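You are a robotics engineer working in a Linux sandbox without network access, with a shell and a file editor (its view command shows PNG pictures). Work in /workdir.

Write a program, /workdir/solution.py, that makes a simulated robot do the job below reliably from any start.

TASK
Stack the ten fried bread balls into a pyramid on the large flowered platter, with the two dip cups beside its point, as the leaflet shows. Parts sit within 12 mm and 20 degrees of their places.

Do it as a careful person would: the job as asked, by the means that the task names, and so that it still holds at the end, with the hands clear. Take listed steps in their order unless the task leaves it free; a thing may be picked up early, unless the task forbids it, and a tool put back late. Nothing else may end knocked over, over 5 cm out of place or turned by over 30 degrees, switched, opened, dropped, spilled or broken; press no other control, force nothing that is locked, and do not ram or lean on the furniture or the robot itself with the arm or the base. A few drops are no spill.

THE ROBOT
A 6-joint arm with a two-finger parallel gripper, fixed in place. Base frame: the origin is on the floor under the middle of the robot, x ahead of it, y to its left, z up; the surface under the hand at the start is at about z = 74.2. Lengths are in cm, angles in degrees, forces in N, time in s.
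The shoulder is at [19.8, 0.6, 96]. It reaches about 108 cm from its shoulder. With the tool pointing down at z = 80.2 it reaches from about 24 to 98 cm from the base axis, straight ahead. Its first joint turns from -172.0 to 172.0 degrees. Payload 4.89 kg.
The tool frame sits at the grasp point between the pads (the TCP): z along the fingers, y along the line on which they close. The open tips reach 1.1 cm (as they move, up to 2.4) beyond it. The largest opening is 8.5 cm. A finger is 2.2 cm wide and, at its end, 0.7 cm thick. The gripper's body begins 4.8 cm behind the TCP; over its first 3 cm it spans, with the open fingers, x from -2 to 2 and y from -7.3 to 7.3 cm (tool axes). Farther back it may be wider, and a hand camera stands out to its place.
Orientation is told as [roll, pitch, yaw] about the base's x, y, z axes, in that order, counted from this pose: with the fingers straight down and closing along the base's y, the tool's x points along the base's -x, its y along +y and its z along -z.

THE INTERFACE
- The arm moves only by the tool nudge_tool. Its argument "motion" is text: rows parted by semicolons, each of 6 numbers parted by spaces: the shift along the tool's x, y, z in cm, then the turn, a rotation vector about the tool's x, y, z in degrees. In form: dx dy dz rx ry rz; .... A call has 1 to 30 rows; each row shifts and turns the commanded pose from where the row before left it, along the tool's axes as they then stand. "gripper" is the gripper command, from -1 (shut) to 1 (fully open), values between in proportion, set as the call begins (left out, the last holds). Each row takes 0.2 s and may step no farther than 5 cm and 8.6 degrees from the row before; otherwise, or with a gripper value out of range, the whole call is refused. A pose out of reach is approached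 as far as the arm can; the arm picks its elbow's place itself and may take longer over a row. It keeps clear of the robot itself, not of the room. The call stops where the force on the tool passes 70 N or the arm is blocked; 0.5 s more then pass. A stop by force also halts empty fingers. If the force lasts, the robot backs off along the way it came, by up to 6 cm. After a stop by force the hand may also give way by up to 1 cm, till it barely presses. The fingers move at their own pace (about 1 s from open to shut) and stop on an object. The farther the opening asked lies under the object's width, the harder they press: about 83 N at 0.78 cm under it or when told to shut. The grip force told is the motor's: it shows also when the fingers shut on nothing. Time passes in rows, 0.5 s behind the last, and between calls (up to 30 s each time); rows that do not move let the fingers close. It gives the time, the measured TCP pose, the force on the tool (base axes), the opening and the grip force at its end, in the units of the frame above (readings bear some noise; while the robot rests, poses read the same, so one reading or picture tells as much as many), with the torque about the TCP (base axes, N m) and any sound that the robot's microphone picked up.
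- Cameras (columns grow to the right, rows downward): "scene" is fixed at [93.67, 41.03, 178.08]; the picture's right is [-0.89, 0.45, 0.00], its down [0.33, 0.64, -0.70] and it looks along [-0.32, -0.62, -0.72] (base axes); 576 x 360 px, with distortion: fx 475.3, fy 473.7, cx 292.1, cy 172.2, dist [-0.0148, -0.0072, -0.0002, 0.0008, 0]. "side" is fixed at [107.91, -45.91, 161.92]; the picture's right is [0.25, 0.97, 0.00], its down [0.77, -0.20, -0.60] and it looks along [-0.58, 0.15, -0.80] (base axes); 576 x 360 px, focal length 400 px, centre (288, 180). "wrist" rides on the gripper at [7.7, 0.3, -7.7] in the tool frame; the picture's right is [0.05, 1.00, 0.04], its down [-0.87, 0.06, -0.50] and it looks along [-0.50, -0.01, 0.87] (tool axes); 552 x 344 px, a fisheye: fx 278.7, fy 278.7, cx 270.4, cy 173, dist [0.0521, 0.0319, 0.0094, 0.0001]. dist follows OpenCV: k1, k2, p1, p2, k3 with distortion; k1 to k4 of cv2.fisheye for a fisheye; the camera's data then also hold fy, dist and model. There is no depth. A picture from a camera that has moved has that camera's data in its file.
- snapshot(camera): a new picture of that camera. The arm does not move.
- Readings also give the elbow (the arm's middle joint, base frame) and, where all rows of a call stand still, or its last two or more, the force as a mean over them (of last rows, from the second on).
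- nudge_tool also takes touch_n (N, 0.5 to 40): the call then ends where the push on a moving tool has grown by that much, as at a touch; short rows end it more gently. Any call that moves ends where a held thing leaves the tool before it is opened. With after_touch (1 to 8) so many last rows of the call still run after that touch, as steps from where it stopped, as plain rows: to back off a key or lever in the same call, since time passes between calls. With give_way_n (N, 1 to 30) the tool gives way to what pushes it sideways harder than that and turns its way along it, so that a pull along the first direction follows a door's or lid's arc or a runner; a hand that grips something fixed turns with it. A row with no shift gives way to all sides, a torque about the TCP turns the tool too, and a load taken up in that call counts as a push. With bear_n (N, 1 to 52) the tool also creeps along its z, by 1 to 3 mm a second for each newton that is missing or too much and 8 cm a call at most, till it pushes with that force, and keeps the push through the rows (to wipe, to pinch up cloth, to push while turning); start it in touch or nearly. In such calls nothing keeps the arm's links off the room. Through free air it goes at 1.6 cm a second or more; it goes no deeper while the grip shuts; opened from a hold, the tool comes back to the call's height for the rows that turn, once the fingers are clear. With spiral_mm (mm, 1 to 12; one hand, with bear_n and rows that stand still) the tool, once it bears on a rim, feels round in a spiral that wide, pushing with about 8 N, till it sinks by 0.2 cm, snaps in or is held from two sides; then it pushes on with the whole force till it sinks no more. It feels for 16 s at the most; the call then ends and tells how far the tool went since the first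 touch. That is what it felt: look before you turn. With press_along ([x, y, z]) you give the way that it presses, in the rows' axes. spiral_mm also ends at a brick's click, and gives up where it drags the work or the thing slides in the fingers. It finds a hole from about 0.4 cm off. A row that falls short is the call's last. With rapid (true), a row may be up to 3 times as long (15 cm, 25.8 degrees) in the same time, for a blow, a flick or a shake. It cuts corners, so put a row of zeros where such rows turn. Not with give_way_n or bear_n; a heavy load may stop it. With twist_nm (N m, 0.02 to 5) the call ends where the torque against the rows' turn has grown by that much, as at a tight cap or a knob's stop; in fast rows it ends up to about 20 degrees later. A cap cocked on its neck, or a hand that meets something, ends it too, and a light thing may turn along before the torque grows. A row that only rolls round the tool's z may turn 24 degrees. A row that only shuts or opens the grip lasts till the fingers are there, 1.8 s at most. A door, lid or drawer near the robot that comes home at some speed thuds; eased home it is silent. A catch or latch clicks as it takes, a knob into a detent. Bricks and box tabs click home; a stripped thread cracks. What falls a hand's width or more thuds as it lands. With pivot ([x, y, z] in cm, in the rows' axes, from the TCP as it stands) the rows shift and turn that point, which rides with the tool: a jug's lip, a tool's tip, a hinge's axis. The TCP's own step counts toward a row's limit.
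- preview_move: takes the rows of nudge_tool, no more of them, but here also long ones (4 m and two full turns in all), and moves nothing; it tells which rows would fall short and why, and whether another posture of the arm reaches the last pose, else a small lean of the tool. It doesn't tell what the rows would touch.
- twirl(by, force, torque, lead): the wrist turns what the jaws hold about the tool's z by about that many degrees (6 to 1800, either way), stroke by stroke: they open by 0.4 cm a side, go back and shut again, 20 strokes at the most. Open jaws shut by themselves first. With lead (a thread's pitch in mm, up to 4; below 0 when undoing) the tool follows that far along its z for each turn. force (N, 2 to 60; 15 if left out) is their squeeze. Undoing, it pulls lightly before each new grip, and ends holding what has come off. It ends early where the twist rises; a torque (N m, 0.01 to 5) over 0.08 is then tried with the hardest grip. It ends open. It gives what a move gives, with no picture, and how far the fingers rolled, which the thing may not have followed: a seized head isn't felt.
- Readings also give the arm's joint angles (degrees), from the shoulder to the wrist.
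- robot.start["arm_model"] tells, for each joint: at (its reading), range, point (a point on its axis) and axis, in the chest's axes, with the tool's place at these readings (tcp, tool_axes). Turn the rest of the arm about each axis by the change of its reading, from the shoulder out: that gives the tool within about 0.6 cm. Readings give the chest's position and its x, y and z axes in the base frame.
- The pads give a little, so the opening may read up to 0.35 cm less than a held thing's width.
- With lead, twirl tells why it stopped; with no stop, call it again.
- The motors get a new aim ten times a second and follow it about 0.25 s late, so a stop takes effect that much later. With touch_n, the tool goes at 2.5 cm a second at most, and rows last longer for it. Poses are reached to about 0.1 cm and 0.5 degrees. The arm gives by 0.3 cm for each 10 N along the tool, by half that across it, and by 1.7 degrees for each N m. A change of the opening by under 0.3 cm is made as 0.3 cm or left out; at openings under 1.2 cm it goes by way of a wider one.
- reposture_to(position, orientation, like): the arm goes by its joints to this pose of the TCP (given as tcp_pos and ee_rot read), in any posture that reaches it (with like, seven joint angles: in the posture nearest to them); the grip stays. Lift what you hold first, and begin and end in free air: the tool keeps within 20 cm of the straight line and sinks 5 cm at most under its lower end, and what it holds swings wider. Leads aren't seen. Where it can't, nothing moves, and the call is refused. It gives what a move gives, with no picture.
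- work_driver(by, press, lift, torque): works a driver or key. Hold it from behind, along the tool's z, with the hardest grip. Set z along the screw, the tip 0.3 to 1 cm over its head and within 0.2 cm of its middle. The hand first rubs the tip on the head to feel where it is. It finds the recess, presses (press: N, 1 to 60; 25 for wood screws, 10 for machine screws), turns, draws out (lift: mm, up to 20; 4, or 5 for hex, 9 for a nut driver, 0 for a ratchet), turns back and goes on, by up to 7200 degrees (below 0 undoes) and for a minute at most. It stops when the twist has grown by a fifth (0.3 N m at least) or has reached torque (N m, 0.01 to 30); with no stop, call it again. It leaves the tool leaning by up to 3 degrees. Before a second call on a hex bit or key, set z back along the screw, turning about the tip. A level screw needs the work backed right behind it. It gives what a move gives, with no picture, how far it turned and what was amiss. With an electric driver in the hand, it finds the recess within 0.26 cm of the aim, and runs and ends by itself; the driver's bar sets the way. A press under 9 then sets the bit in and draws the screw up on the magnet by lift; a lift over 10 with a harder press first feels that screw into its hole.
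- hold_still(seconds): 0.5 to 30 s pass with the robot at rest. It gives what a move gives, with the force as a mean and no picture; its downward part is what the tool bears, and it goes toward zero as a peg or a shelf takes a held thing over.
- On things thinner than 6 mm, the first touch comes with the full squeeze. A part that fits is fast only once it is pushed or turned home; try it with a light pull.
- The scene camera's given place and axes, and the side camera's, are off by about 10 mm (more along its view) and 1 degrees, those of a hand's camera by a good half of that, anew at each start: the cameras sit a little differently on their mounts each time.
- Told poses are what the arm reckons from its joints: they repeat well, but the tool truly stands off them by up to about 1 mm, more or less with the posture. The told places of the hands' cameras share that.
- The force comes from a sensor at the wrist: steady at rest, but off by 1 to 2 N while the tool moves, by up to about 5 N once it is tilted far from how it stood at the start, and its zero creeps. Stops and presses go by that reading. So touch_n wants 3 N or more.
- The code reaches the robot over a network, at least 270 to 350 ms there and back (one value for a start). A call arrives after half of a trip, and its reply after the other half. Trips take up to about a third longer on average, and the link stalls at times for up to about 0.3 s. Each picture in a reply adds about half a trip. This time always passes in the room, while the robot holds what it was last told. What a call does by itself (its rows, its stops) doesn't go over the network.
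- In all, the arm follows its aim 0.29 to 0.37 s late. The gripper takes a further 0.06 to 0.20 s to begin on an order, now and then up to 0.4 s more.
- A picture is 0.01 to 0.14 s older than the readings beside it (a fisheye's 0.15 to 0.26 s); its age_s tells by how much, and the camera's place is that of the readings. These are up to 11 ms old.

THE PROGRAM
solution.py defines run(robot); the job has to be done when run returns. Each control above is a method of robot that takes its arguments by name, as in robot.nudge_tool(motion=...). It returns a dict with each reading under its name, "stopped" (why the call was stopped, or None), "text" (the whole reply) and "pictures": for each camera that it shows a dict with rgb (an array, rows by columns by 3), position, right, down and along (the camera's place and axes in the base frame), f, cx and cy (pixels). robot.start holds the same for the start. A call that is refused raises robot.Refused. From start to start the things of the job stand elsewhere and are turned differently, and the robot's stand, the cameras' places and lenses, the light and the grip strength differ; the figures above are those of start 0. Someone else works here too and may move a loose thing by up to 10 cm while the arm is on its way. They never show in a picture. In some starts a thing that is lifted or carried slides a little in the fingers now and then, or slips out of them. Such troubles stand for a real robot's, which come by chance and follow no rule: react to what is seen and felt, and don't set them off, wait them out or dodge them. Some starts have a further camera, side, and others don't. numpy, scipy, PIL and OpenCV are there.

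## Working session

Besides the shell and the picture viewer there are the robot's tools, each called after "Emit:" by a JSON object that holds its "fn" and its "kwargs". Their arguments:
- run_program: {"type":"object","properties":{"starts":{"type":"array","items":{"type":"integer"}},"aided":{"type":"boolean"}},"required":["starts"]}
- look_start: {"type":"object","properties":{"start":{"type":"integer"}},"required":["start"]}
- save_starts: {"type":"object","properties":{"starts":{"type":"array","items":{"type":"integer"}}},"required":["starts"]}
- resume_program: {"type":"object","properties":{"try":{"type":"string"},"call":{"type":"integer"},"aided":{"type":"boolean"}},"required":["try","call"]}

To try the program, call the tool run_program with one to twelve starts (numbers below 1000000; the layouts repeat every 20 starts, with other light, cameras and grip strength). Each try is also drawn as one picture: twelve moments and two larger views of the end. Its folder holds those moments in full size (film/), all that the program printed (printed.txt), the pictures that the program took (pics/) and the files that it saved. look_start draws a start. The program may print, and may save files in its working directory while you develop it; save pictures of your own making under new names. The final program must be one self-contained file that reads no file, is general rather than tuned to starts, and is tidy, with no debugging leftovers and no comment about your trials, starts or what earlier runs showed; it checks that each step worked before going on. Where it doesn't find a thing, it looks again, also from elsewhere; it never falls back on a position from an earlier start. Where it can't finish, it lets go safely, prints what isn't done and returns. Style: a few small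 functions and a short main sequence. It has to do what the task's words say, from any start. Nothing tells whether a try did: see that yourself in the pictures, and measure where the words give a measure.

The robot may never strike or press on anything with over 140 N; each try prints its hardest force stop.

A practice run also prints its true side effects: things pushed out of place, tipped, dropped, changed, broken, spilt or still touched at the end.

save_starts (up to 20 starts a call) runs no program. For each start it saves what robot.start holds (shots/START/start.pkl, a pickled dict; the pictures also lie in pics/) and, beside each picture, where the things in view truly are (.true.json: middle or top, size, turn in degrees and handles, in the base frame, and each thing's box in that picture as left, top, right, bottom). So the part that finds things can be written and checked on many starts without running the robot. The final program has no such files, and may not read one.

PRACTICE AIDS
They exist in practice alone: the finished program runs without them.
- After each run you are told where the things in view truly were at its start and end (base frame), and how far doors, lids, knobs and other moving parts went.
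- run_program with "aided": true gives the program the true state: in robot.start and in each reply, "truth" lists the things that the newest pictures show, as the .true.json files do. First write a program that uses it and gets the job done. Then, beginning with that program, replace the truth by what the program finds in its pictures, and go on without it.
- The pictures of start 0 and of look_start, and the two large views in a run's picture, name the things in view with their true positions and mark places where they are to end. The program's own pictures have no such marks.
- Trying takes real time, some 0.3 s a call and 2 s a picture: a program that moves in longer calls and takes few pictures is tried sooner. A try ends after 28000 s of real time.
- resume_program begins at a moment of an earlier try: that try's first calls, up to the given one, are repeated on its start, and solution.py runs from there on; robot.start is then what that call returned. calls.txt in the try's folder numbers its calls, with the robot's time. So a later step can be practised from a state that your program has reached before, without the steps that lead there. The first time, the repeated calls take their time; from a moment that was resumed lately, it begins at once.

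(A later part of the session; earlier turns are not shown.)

View /workdir/dev/sheet_scene0.png

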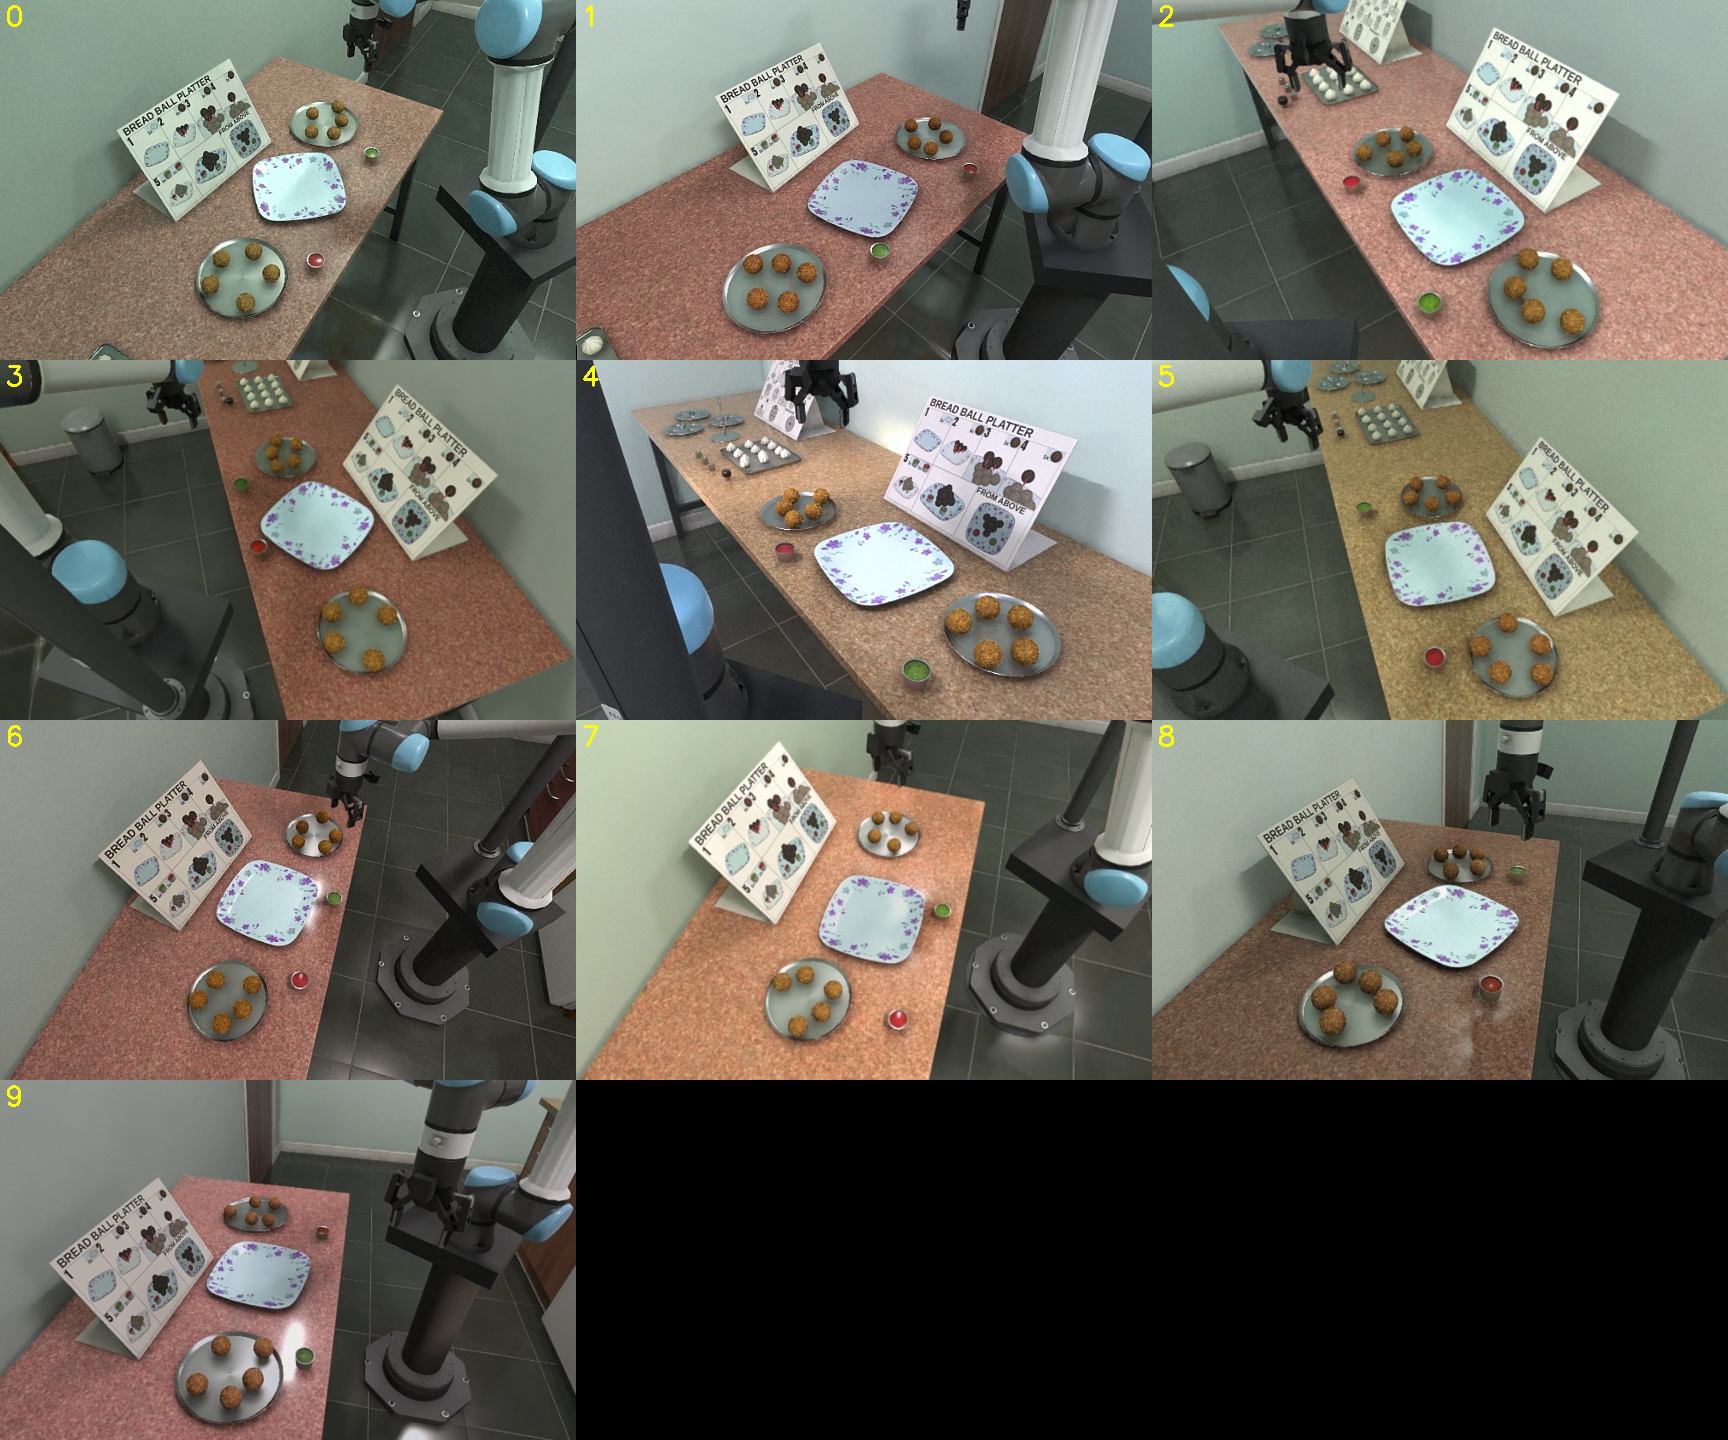

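View /workdir/dev/sheet_scene1.png

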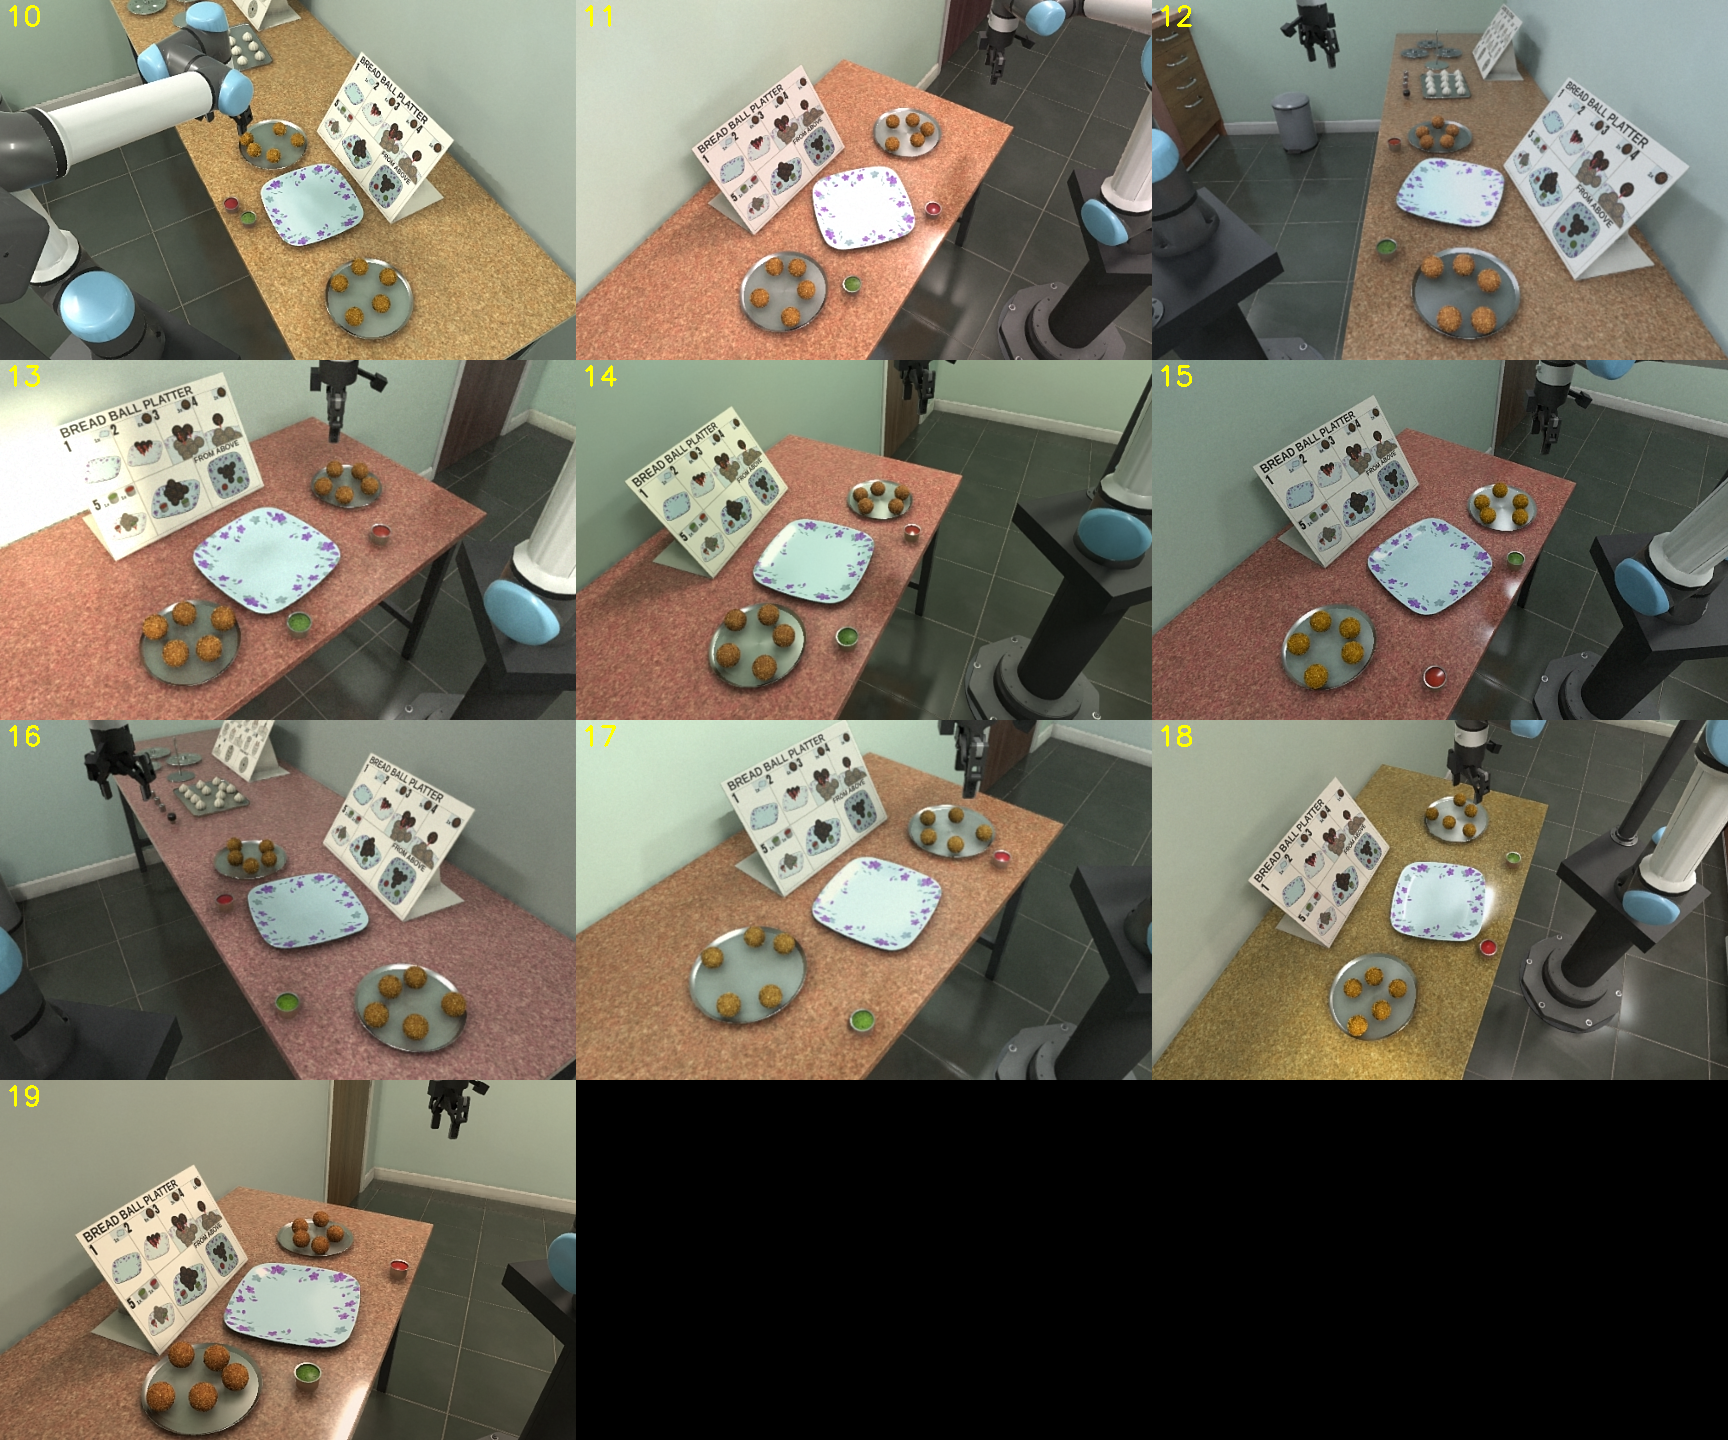

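```bash
cd /workdir && python3 -c "
import pickle,cv2,numpy as np
from PIL import Image
a=pickle.load(open('shots/4/start.pkl','rb'))['pictures']['scene']['rgb'][25:220,295:510]
b=pickle.load(open('shots/2/start.pkl','rb'))['pictures']['scene']['rgb'][20:215,280:495]
Image.fromarray(cv2.resize(np.hstack([a,b]),None,fx=4,fy=4,interpolation=cv2.INTER_CUBIC)).save('dev/z.png')
"; cat shots/7/pics/*.true.json | tr '{' '\n' | grep -v ball
```

```text
"time_s": 0.0, "things": [
"name": "tomato sauce cup", "centre": [71.7, -10.1, 74.9], "size": [4.1, 4.1, 2.8], "yaw": 3.0, "tilt": 0, "foot_top_z": [73.5, 76.3], "box": [312, 290, 332, 311]}, 
"name": "mint chutney cup", "centre": [43.1, -22.8, 74.9], "size": [4.1, 4.1, 2.8], "yaw": -33.0, "tilt": 0, "foot_top_z": [73.5, 76.3], "box": [359, 184, 375, 201]}, 
"name": "steel draining plate", "centre": [32.5, -54.7, 74.1], "size": [20.1, 19.8, 1.3], "yaw": 70.0, "tilt": 0, "foot_top_z": [73.5, 74.8], "box": [280, 91, 345, 137]}, 
"name": "platter leaflet", "centre": [64.0, -68.7, 86.8], "size": [42.0, 19.3, 26.5], "yaw": -151.0, "tilt": 0, "foot_top_z": [73.5, 100.0], "box": [112, 20, 260, 205]}, 
"name": "large flowered platter", "centre": [57.2, -34.4, 74.3], "size": [25.1, 25.1, 1.7], "yaw": -150.0, "tilt": 0, "foot_top_z": [73.5, 75.2], "box": [243, 155, 348, 243]}]}
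"time_s": 0.0, "things": [
"name": "tomato sauce cup", "centre": [71.7, -10.1, 74.9], "size": [4.1, 4.1, 2.8], "yaw": 3.0, "tilt": 0, "foot_top_z": [73.5, 76.3], "box": [244, 251, 259, 267]}, 
"name": "mint chutney cup", "centre": [43.1, -22.8, 74.9], "size": [4.1, 4.1, 2.8], "yaw": -33.0, "tilt": 0, "foot_top_z": [73.5, 76.3], "box": [314, 201, 327, 215]}, 
"name": "steel draining plate", "centre": [32.5, -54.7, 74.1], "size": [20.1, 19.8, 1.3], "yaw": 70.0, "tilt": 0, "foot_top_z": [73.5, 74.8], "box": [286, 132, 338, 165]}, 
"name": "platter leaflet", "centre": [64.0, -68.7, 86.8], "size": [42.0, 19.3, 26.5], "yaw": -151.0, "tilt": 0, "foot_top_z": [73.5, 100.0], "box": [162, 62, 277, 184]}, 
"name": "large flowered platter", "centre": [57.2, -34.4, 74.3], "size": [25.1, 25.1, 1.7], "yaw": -150.0, "tilt": 0, "foot_top_z": [73.5, 75.2], "box": [226, 168, 312, 228]}]}
"time_s": 0.0, "things": [
"name": "tomato sauce cup", "centre": [71.7, -10.1, 74.9], "size": [4.1, 4.1, 2.8], "yaw": 3.0, "tilt": 0, "foot_top_z": [73.5, 76.3], "box": [476, 302, 505, 330]}, 
"name": "mint chutney cup", "centre": [43.1, -22.8, 74.9], "size": [4.1, 4.1, 2.8], "yaw": -33.0, "tilt": 0, "foot_top_z": [73.5, 76.3], "box": [483, 179, 517, 213]}, 
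"name": "steel draining plate", "centre": [32.5, -54.7, 74.1], "size": [20.1, 19.8, 1.3], "yaw": 70.0, "tilt": 0, "foot_top_z": [73.5, 74.8], "box": [193, 10, 373, 179]}, 
"name": "platter leaflet", "centre": [64.0, -68.7, 86.8], "size": [42.0, 19.3, 26.5], "yaw": -151.0, "tilt": 0, "foot_top_z": [73.5, 100.0], "box": [-55, 158, 299, 462]}, 
"name": "large flowered platter", "centre": [57.2, -34.4, 74.3], "size": [25.1, 25.1, 1.7], "yaw": -150.0, "tilt": 0, "foot_top_z": [73.5, 75.2], "box": [313, 189, 484, 330]}]}
```

View /workdir/dev/z.png

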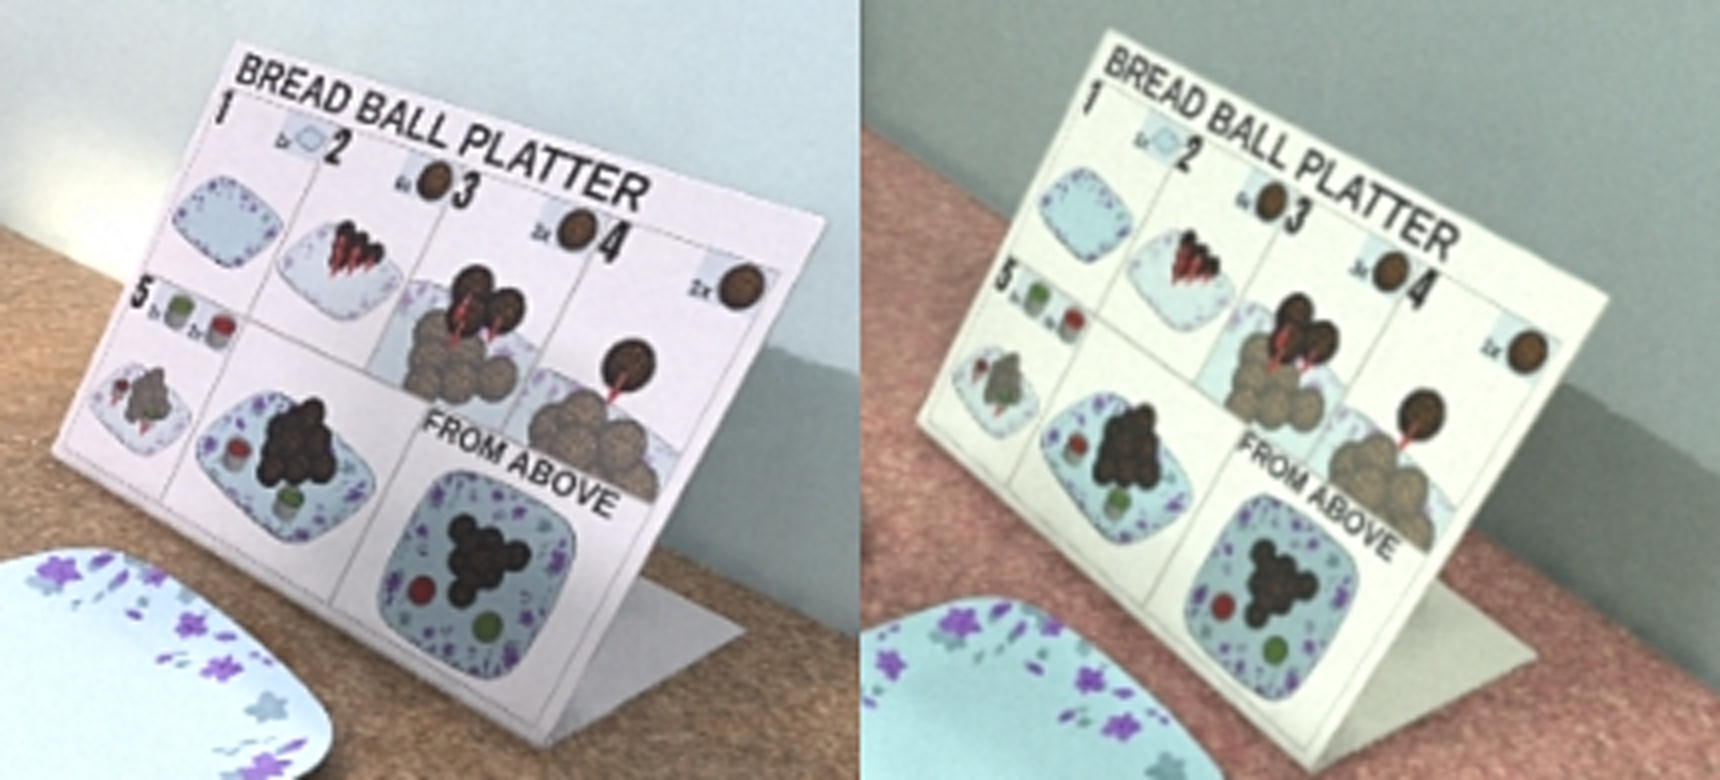

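View /workdir/dev/sheet_wrist0.png

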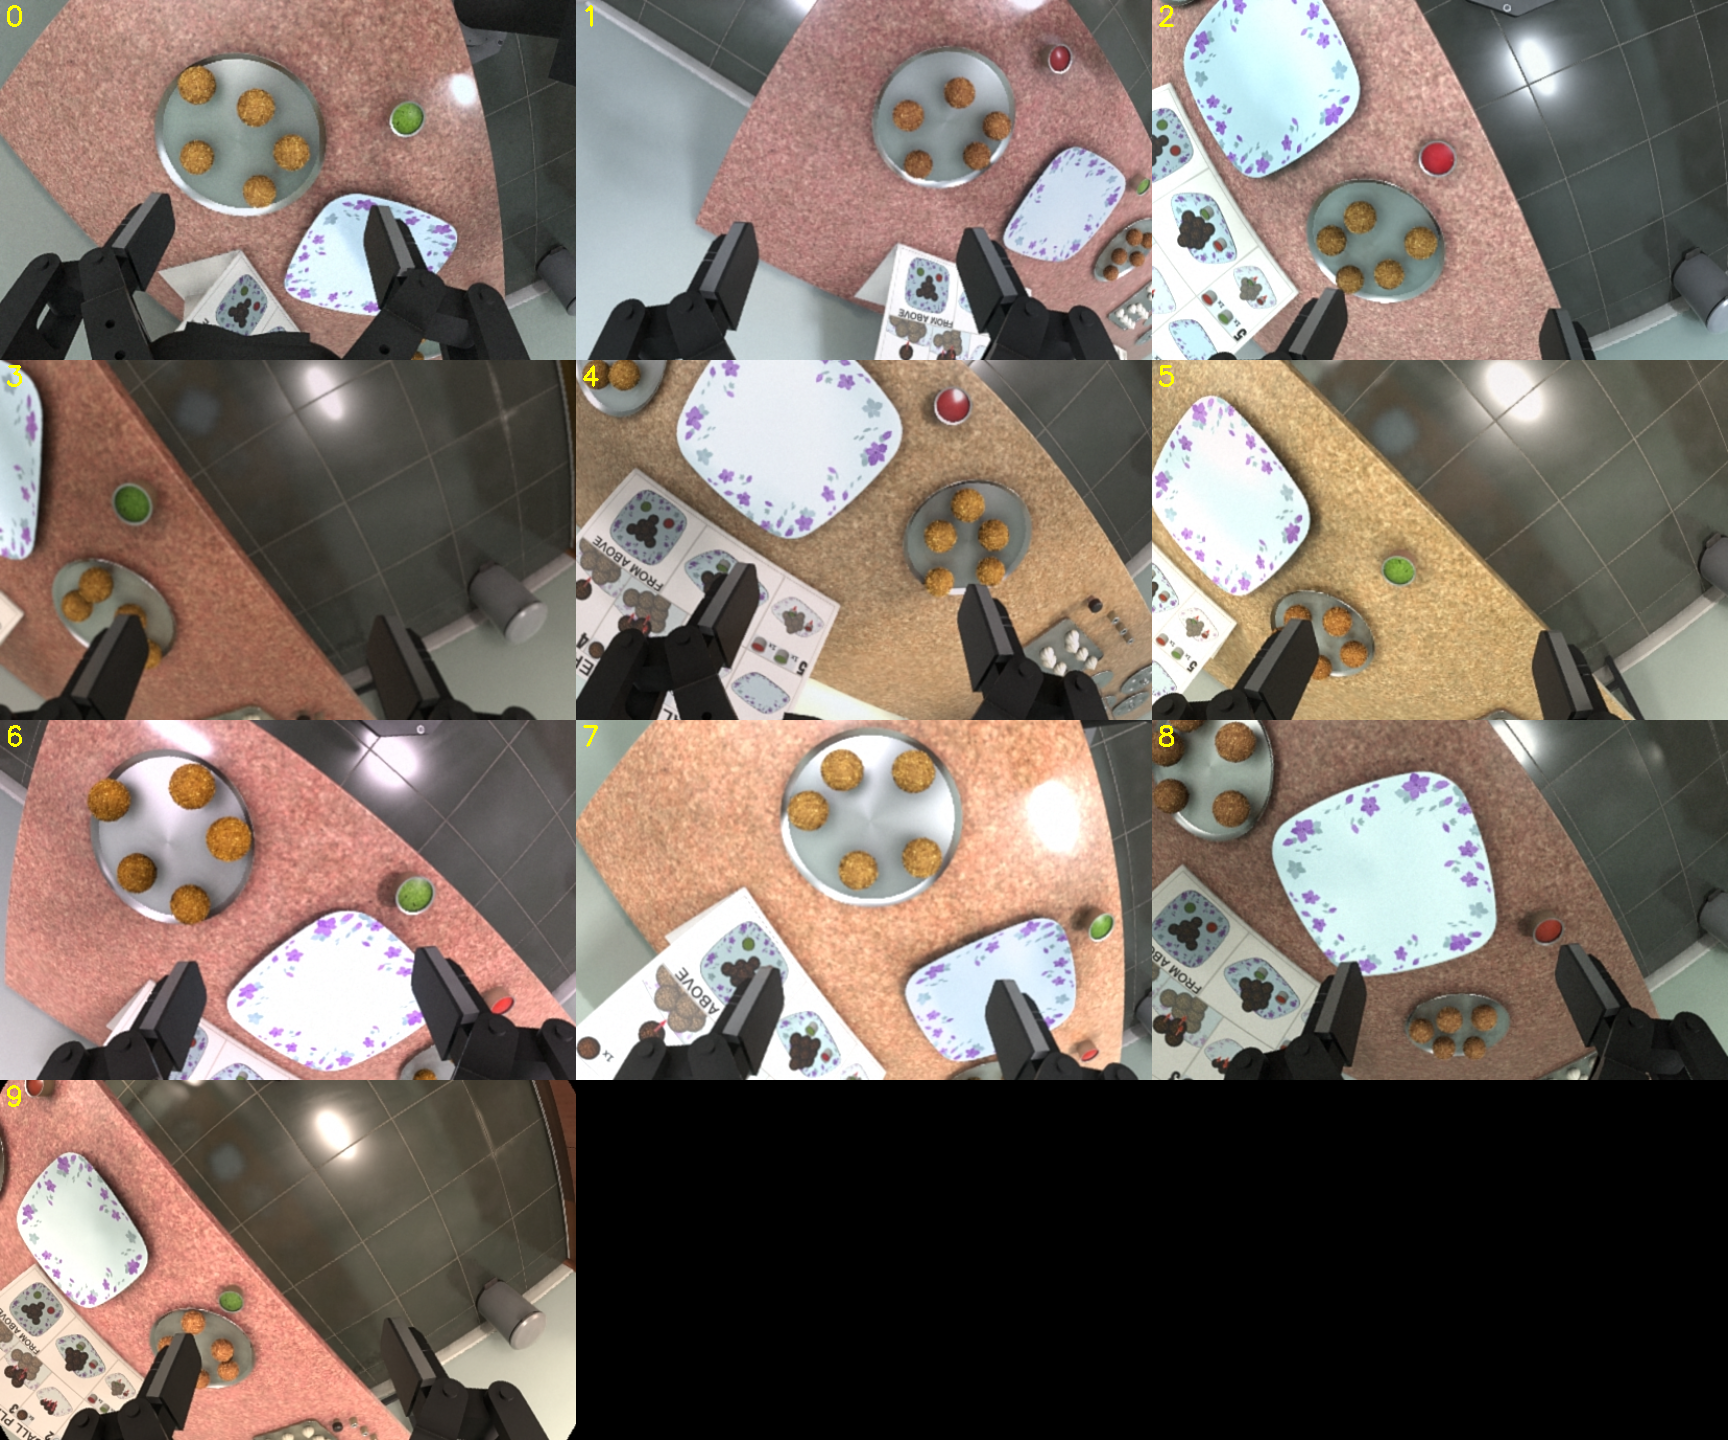

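```bash
cd /workdir && python3 - <<'E'
import pickle,json,numpy as np
np.set_printoptions(precision=2,suppress=True)
R0=np.diag([-1,1,-1.])
for s in range(20):
    d=pickle.load(open(f'shots/{s}/start.pkl','rb'))
    w=d['pictures']['wrist']
    th=json.load(open(f'shots/{s}/pics/000_scene.true.json'))['things']
    B=np.array([t['centre'] for t in th if 'ball' in t['name']])
    D=np.linalg.norm(B[:,None]-B[None],axis=2)+np.eye(len(B))*99
    print(s,R0@(w['position']-d['tcp_pos']),R0@w['along'],'rmax %.1f'%np.hypot(B[:,0],B[:,1]).max(),'mind %.1f'%D.min(),d['pictures']['scene']['position'])
E
cat > dev/base.py <<'E'
import pickle
import numpy as np, cv2
from scipy.spatial.transform import Rotation as Rot
np.set_printoptions(precision=2,suppress=True,linewidth=160)
DOWN=np.diag([-1.,1.,-1.])
def rot(yaw,pitch=0):
    return Rot.from_euler('yz',[-pitch,yaw],degrees=True).as_matrix()@DOWN
class Arm:
    def __init__(s,robot):
        s.r=robot; s.last=robot.start; s.sync(); s.n=0
    def meas(s):
        return np.array(s.last['tcp_pos'],float),Rot.from_euler('xyz',s.last['ee_rot'],degrees=True).as_matrix()@DOWN
    def sync(s):
        s.p,s.R=s.meas()
    def move(s,p,R=None,step=4.,turn=8.,still=0,**kw):
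        p=np.array(p,float); R=s.R if R is None else R
        rv=Rot.from_matrix(s.R.T@R).as_rotvec(degrees=True)
        n=int(max(1,np.ceil(np.linalg.norm(p-s.p)/step),np.ceil(np.linalg.norm(rv)/turn)))
        rows=[];Rc=s.R
        for i in range(n):
            rows.append(np.r_[Rc.T@(p-s.p)/n,rv/n]); Rc=Rc@Rot.from_rotvec(rv/n,degrees=True).as_matrix()
        rows+=[np.zeros(6)]*still
        s.p,s.R=p,R
        for i in range(0,len(rows),30):
            s.last=s.r.nudge_tool(motion='; '.join(' '.join('%.4f'%v for v in r) for r in rows[i:i+30]),**kw)
            if s.last['stopped']:
                print('stopped',s.last['stopped']); s.sync(); break
        return s.last
    def grip(s,w,rows=1):
        s.last=s.r.nudge_tool(motion='; '.join(['0 0 0 0 0 0']*rows),gripper=float(np.clip(w/8.5*2-1,-1,1)))
        return s.last
    def snap(s,name,cam='wrist'):
        r=s.r.snapshot(camera=cam)
        pickle.dump(r,open(f'{name}.pkl','wb'))
        return r
    def show(s,tag=''):
        l=s.last
        print(tag,'t',l['clock'],'cmd',s.p,'tcp',l['tcp_pos'],l['ee_rot'],'F',l['wrist_force'],'w',l['grip_width'],'gf',l['grip_force'],list(l['pictures']))
E
cat dev/base.py > solution.py; cat >> solution.py <<'E'
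def run(robot):
    a=Arm(robot)
    yaw=-61
    a.move([40,-35,108],rot(yaw),still=2); a.show(); print(a.last['text']); print(list(a.last))
    a.snap('over0')
    a.move([57.2,-34.4,100],rot(yaw),still=2); a.show()
    a.snap('over1')
    a.move([58,-36,96],rot(yaw,-20),still=2); a.show()
    a.snap('over2')
    w=robot.start['pictures']['wrist']
    camt=DOWN@(w['position']-np.array(robot.start['tcp_pos']))
    X=np.array([-.875,-.485,0]);Y=np.array([.485,-.875,0]);Z=np.array([0,0,1.])
    o=np.array([59.3,-60.3,73.5]);up=Y*.45+Z*.893;nrm=-Y*.893+Z*.45
    for i,(u,v,d,pt) in enumerate([(0,15,32,35),(-10,20,20,35),(8,20,20,35),(-12,8,19,28),(0,8,19,28),(12.5,8,19,28),(12.5,8,15,30),(10.5,9,15,25)]):
        R=rot(yaw,pt)
        c=o+u*X+v*up+d*nrm
        a.move(c-R@camt,R,still=2); a.show()
        a.snap(f'leaf{i}')
    a.move([45,-45,100],rot(yaw))
E
```

```text
0 [ 7.7   0.36 -7.85] [-0.5  -0.01  0.87] rmax 87.8 mind 7.3 [ 93.67  41.03 178.08]
1 [ 7.66 -0.08 -7.45] [-0.49  0.04  0.87] rmax 80.5 mind 5.6 [ 44.21  64.56 146.21]
2 [ 8.42  0.21 -7.85] [-0.38 -0.07  0.92] rmax 83.0 mind 6.0 [-23.37 -35.14 146.06]
3 [ 7.82  0.05 -7.63] [-0.47  0.04  0.88] rmax 85.7 mind 6.5 [-17.75 -47.32 157.44]
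4 [ 7.68  0.43 -7.66] [-0.5  -0.01  0.87] rmax 80.4 mind 6.3 [-21.1  -35.97 134.19]
5 [ 8.1   0.49 -7.74] [-0.4  -0.    0.91] rmax 90.5 mind 7.0 [ -2.32 -54.23 152.84]
6 [ 7.6   0.26 -7.48] [-0.44 -0.05  0.9 ] rmax 97.6 mind 6.1 [ 85.06  20.3  164.09]
7 [ 8.17 -0.46 -7.59] [-0.42 -0.06  0.91] rmax 92.2 mind 5.5 [ 92.11   6.69 156.54]
8 [ 8.25 -0.35 -7.45] [-0.46 -0.03  0.89] rmax 97.6 mind 5.8 [107.85  32.26 133.05]
9 [ 8.1   0.31 -7.45] [-0.42 -0.03  0.91] rmax 95.7 mind 5.8 [112.31  20.05 143.82]
10 [ 7.71  0.03 -7.98] [-0.39  0.04  0.92] rmax 82.1 mind 5.4 [ -7.26 -52.51 182.58]
11 [ 7.64  0.23 -8.  ] [-0.42 -0.07  0.9 ] rmax 105.2 mind 6.0 [ 73.22  71.97 185.81]
12 [ 8.28  0.15 -7.78] [-0.35  0.01  0.94] rmax 89.0 mind 6.4 [ -2.83 -79.76 137.36]
13 [ 7.96 -0.02 -7.46] [-0.37 -0.06  0.93] rmax 82.6 mind 6.3 [ 54.37  52.41 148.07]
14 [ 7.91  0.62 -8.01] [-0.4   0.06  0.91] rmax 95.8 mind 5.9 [ 83.14  47.72 143.29]
15 [ 8.02  0.24 -7.7 ] [-0.39  0.    0.92] rmax 93.8 mind 6.1 [ 64.74  47.85 156.05]
16 [ 7.93 -0.44 -8.07] [-0.49  0.    0.87] rmax 83.4 mind 5.9 [-25.3  -50.62 139.44]
17 [ 8.32 -0.16 -7.61] [-0.39  0.03  0.92] rmax 96.5 mind 6.7 [ 64.21  56.68 148.9 ]
18 [ 7.96 -0.01 -7.5 ] [-0.39  0.    0.92] rmax 92.0 mind 6.0 [ 86.93  13.23 163.08]
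19 [ 8.06 -0.21 -7.68] [-0.43 -0.07  0.9 ] rmax 99.2 mind 6.1 [ 87.37  55.07 136.82]
```

Emit:
{"fn": "run_program", "kwargs": {"starts": [7], "aided": true}}

```text
start 7: the program ran to its end; ended at 33 s after 23 calls; force stops 0; side effects: none; picture: runs/003_start7/film.png
truly, at the start (base frame, cm): fried bread ball middle [31.2, -61.2, 75.9], turned 80.0 degrees; fried bread ball middle [80.4, -32.5, 75.9], turned 15.0 degrees; fried bread ball middle [37.6, -55.8, 75.9], turned -6.0 degrees; fried bread ball middle [85.5, -34.6, 75.9], turned 161.0 degrees; fried bread ball middle [35.8, -48.9, 75.9], turned 102.0 degrees; fried bread ball middle [88.7, -23.7, 75.9], turned -32.0 degrees; fried bread ball middle [26.8, -50.5, 75.9], turned 8.0 degrees; fried bread ball middle [83.0, -22.7, 75.9], turned -96.0 degrees; fried bread ball middle [26.9, -57.6, 75.9], turned 28.0 degrees; fried bread ball middle [77.9, -25.1, 75.9], turned -141.0 degrees; tomato sauce cup middle [71.7, -10.1, 74.9], turned 3.0 degrees; mint chutney cup middle [43.1, -22.8, 74.9], turned -33.0 degrees; steel draining plate middle [32.5, -54.7, 74.1], turned 70.0 degrees; platter leaflet middle [64.0, -68.7, 86.8], turned -151.0 degrees; large flowered platter middle [57.2, -34.4, 74.3], turned -150.0 degrees
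truly, at the end (base frame, cm): fried bread ball middle [31.2, -61.2, 75.9], turned 80.0 degrees; fried bread ball middle [80.4, -32.5, 75.9], turned 15.0 degrees; fried bread ball middle [37.6, -55.8, 75.9], turned -6.0 degrees; fried bread ball middle [85.5, -34.6, 75.9], turned 161.0 degrees; fried bread ball middle [35.8, -48.9, 75.9], turned 102.0 degrees; fried bread ball middle [88.7, -23.7, 75.9], turned -32.0 degrees; fried bread ball middle [26.8, -50.5, 75.9], turned 8.0 degrees; fried bread ball middle [83.0, -22.7, 75.9], turned -96.0 degrees; fried bread ball middle [26.9, -57.6, 75.9], turned 28.0 degrees; fried bread ball middle [77.9, -25.1, 75.9], turned -141.0 degrees; tomato sauce cup middle [71.7, -10.1, 74.9], turned 3.0 degrees; mint chutney cup middle [43.1, -22.8, 74.9], turned -33.0 degrees; large flowered platter middle [57.2, -34.4, 74.3], turned -150.0 degrees; steel draining plate middle [32.5, -54.7, 74.1], turned 70.0 degrees; platter leaflet middle [64.0, -68.7, 86.8], turned -151.0 degrees
 t 2.9 cmd [ 40. -35. 108.] tcp [40.0, -34.95, 107.96] [-0.1, -0.1, -60.8] F [0.2, -0.3, 0.0] w 8.53 gf 0.0 []
clock: 2.9
tcp_pos: [40.0, -34.95, 107.96]
ee_rot: [-0.1, -0.1, -60.8]
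wrist_force: [0.2, -0.3, 0.0]
mean force: [0.33, 0.17, 0.32]
moment: [0.05, -0.01, -0.01]
grip_width: 8.53
grip_force: 0.0
joint angles: [-61.7, -2.5, 0.0, 101.7, 99.4, 90.1, -0.9]
elbow: [5.79, 1.91, 138.48]
joints allow a turn about the tool's z of: [170.0, -170.0]
chest position: [0.01, -0.01, 95.99]
chest axes: [[1.0, 0.0, 0.0], [0.0, 1.0, 0.0], [0.0, 0.0, 1.0]]
['stopped', 'text', 'clock', 'tcp_pos', 'ee_rot', 'wrist_force', 'mean force', 'moment', 'grip_width', 'grip_force', 'joint angles', 'elbow', "joints allow a turn about the tool's z of", 'chest position', 'chest axes', 'truth', 'pictures']
 t 5.8 cmd [ 57.2 -34.4 100. ] tcp [57.22, -34.35, 100.01] [-0.1, -0.1, -60.8] F [-0.2, 0.5, 0.5] w 8.53 gf 0.0 []
 t 8.4 cmd [ 58. -36.  96.] tcp [58.0, -35.92, 96.0] [0.1, 19.9, -60.8] F [-0.6, 0.4, 0.9] w 8.53 gf 0.0 []
 t 11.6 cmd [ 54.47 -50.64  99.76] tcp [54.52, -50.63, 99.74] [0.0, -34.8, -60.8] F [0.5, 1.0, -0.5] w 8.53 gf 0.0 []
 t 14.4 cmd [ 69.51 -57.14  98.83] tcp [69.51, -57.09, 98.81] [0.1, -35.0, -60.9] F [0.1, 0.6, -1.0] w 8.53 gf 0.1 []
 t 17.3 cmd [ 53.76 -65.87  98.83] tcp [53.84, -65.87, 98.84] [0.1, -35.0, -60.9] F [1.3, 1.0, -0.6] w 8.53 gf 0.1 []
 t 20.5 cmd [ 68.94 -51.99  86.33] tcp [69.05, -51.96, 86.32] [-0.1, -27.9, -61.0] F [0.4, 0.0, -0.2] w 8.53 gf 0.1 []
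 t 23.2 cmd [ 58.44 -57.81  86.33] tcp [58.56, -57.76, 86.31] [-0.1, -27.9, -61.0] F [1.5, 0.6, -0.3] w 8.53 gf 0.1 []
 t 25.9 cmd [ 47.51 -63.87  86.33] tcp [47.59, -63.88, 86.3] [-0.1, -27.9, -61.0] F [1.0, 0.6, -0.3] w 8.53 gf 0.0 []
 t 28.1 cmd [ 49.28 -67.08  84.91] tcp [49.37, -67.05, 84.84] [0.1, -29.9, -61.1] F [0.8, 1.1, -0.4] w 8.53 gf 0.1 []
 t 30.1 cmd [ 51.13 -66.27  84.86] tcp [51.17, -66.22, 84.84] [0.1, -25.0, -61.1] F [0.1, -0.3, -0.2] w 8.53 gf 0.0 []
```

```bash
cd /workdir && ls runs/003_start7 runs/003_start7/pics && cat runs/003_start7/calls.txt | cut -c1-150 | head -8; python3 - <<'E'
import pickle,cv2,numpy as np
from PIL import Image
L=lambda n:pickle.load(open(f'runs/003_start7/{n}.pkl','rb'))['pictures']['wrist']['rgb'][::-1,::-1]
ims=[L(n) for n in ['over0','over1','over2','leaf0','leaf1','leaf2','leaf3','leaf4','leaf5','leaf6','leaf7','leaf7']]
Image.fromarray(np.vstack([np.hstack(ims[i*3:i*3+3]) for i in range(4)])).save('dev/z.png')
E
```

```text
runs/003_start7:
calls.txt
film
film.png
leaf0.pkl
leaf1.pkl
leaf2.pkl
leaf3.pkl
leaf4.pkl
leaf5.pkl
leaf6.pkl
leaf7.pkl
over0.pkl
over1.pkl
over2.pkl
pics
printed.txt
solution.py

runs/003_start7/pics:
000_scene.json
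000_scene.png
000_side.json
000_side.png
000_wrist.json
000_wrist.png
002_wrist.json
002_wrist.png
005_wrist.json
005_wrist.png
007_wrist.json
007_wrist.png
010_wrist.json
010_wrist.png
012_wrist.json
012_wrist.png
015_wrist.json
015_wrist.png
017_wrist.json
017_wrist.png
020_wrist.json
020_wrist.png
022_wrist.json
022_wrist.png
024_wrist.json
024_wrist.png
027_wrist.json
027_wrist.png
1 2.9 s nudge_tool
2 3.2 s snapshot
3 5.8 s nudge_tool
4 6.1 s snapshot
5 8.4 s nudge_tool
6 8.7 s snapshot
7 11.6 s nudge_tool
8 11.9 s snapshot
```

View /workdir/dev/z.png

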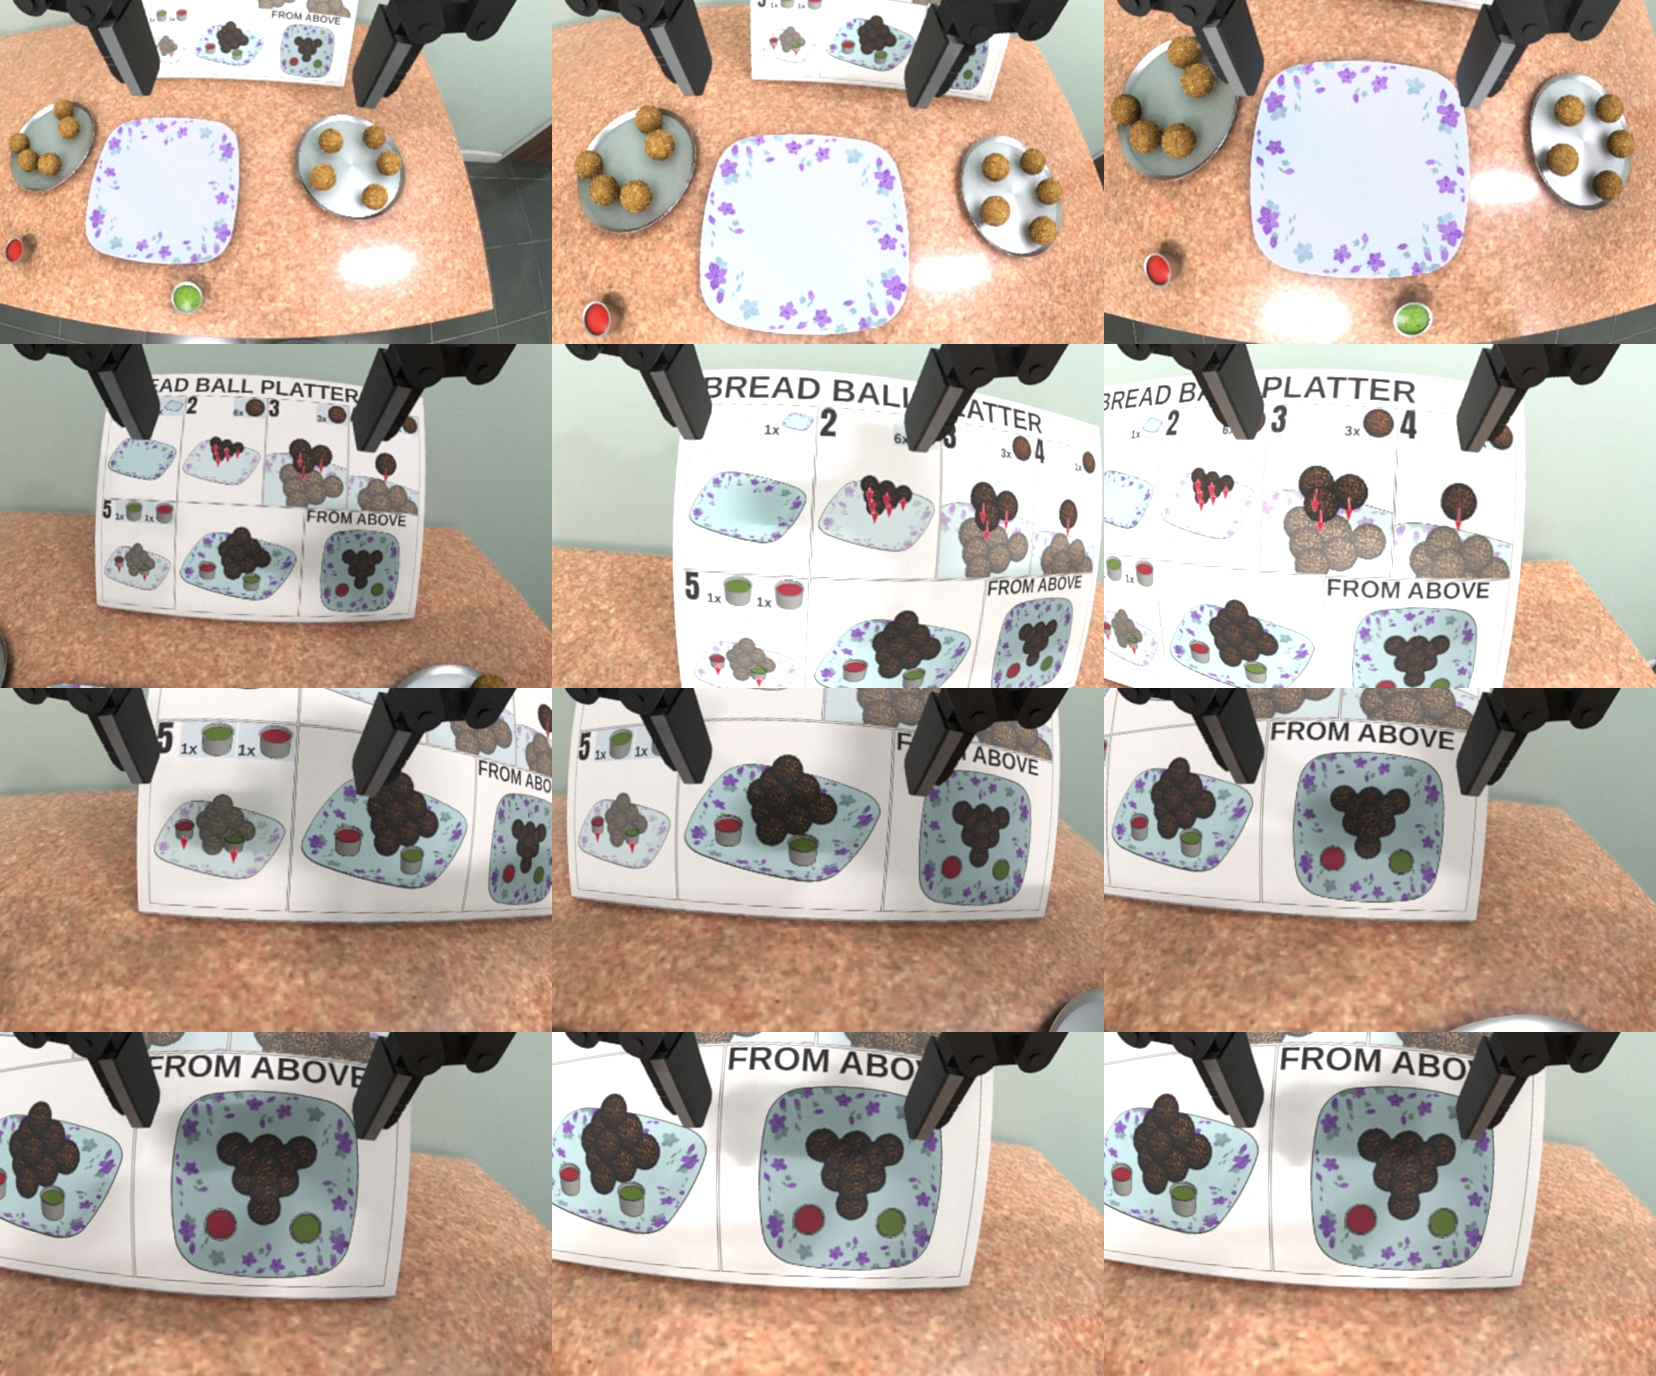

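```bash
cd /workdir && cat > dev/cam.py <<'E'
import numpy as np, cv2, pickle
from PIL import Image
np.set_printoptions(precision=3,suppress=True,linewidth=160)
class View:
    def __init__(s,p):
        s.rgb=p['rgb']; s.o=np.array(p['position'],float)
        s.A=np.array([p['right'],p['down'],p['along']],float)
        s.K=np.array([[p['f'],0,p['cx']],[0,p.get('fy',p['f']),p['cy']],[0,0,1.]])
        s.fish=p.get('model')=='fisheye'
        s.d=np.array(p.get('dist',np.zeros(5)),float)
    def px(s,P):
        P=np.asarray(P,float); q=(P.reshape(-1,3)-s.o)@s.A.T
        if s.fish:
            r=np.hypot(q[:,0],q[:,1]); t=np.arctan2(r,q[:,2])
            td=t*(1+s.d[0]*t**2+s.d[1]*t**4+s.d[2]*t**6+s.d[3]*t**8)
            uv=q[:,:2]*(td/np.maximum(r,1e-9))[:,None]*[s.K[0,0],s.K[1,1]]+s.K[:2,2]
        else:
            uv=cv2.projectPoints(q[:,None],np.zeros(3),np.zeros(3),s.K,s.d)[0][:,0]
        return uv.reshape(P.shape[:-1]+(2,))
    def ray(s,uv):
        uv=np.asarray(uv,float); u=uv.reshape(-1,1,2)
        n=(cv2.fisheye.undistortPoints(u,s.K,s.d) if s.fish else cv2.undistortPoints(u,s.K,s.d))[:,0]
        d=np.c_[n,np.ones(len(n))]@s.A; d/=np.linalg.norm(d,axis=1)[:,None]
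        return d.reshape(uv.shape[:-1]+(3,))
    def rect(s,o,X,Y,half,ppc):
        g=(np.arange(int(2*half*ppc))+.5)/ppc-half
        P=np.array(o)+g[None,:,None]*np.array(X)-g[:,None,None]*np.array(Y)
        m=s.px(P).astype(np.float32)
        return cv2.remap(s.rgb,m[...,0],m[...,1],cv2.INTER_CUBIC)
E
python3 - <<'E'
import sys;sys.path.insert(0,'dev')
from cam import *
from scipy.optimize import minimize
L=lambda n:View(pickle.load(open(f'runs/003_start7/{n}.pkl','rb'))['pictures']['wrist'])
vs=[L(f'leaf{i}') for i in (0,4,5,6,7)]
def fr(x):
    a=np.radians(x[0]);t=np.radians(x[1])
    X=np.array([np.cos(a),np.sin(a),0]);Y=np.array([-X[1],X[0],0]);Z=np.array([0,0,1.])
    up=Y*np.sin(t)+Z*np.cos(t);n=np.cross(X,up)
    o=np.array([59.3,-60.3,73.5])+12.5*np.array([-.875,-.485,0])+6.5*np.array([.485*.45,-.875*.45,.893])+x[2]*n
    return o,X,up
def cost(x):
    ims=[cv2.GaussianBlur(v.rect(*fr(x),4.5,15).astype(np.float32).mean(2),(0,0),1.5) for v in vs]
    ims=[i-cv2.GaussianBlur(i,(0,0),12) for i in ims]
    ims=np.array([i/i.std() for i in ims]); return ims.var(0).mean()
r=minimize(cost,[-151,27,0],method='Nelder-Mead',options=dict(initial_simplex=[[-151,27,0],[-150,27,0],[-151,31,0],[-151,27,.6]]))
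print(r.x,r.fun)
a=np.mean([v.rect(*fr(r.x),6.5,65) for v in vs[2:4]],0).astype(np.uint8)
Image.fromarray(a).save('dev/leaf_rect.png')
t=np.radians(-150);X=np.array([np.cos(t),np.sin(t),0]);Y=np.array([-X[1],X[0],0])
b=L('over2').rect([57.2,-34.4,75],X,Y,6.5*65/28,28)
Image.fromarray(np.hstack([a,b[:a.shape[0]]])).save('dev/z.png')
E
```

```text
[-149.785   30.683   -0.118] 0.05974969640374184
```

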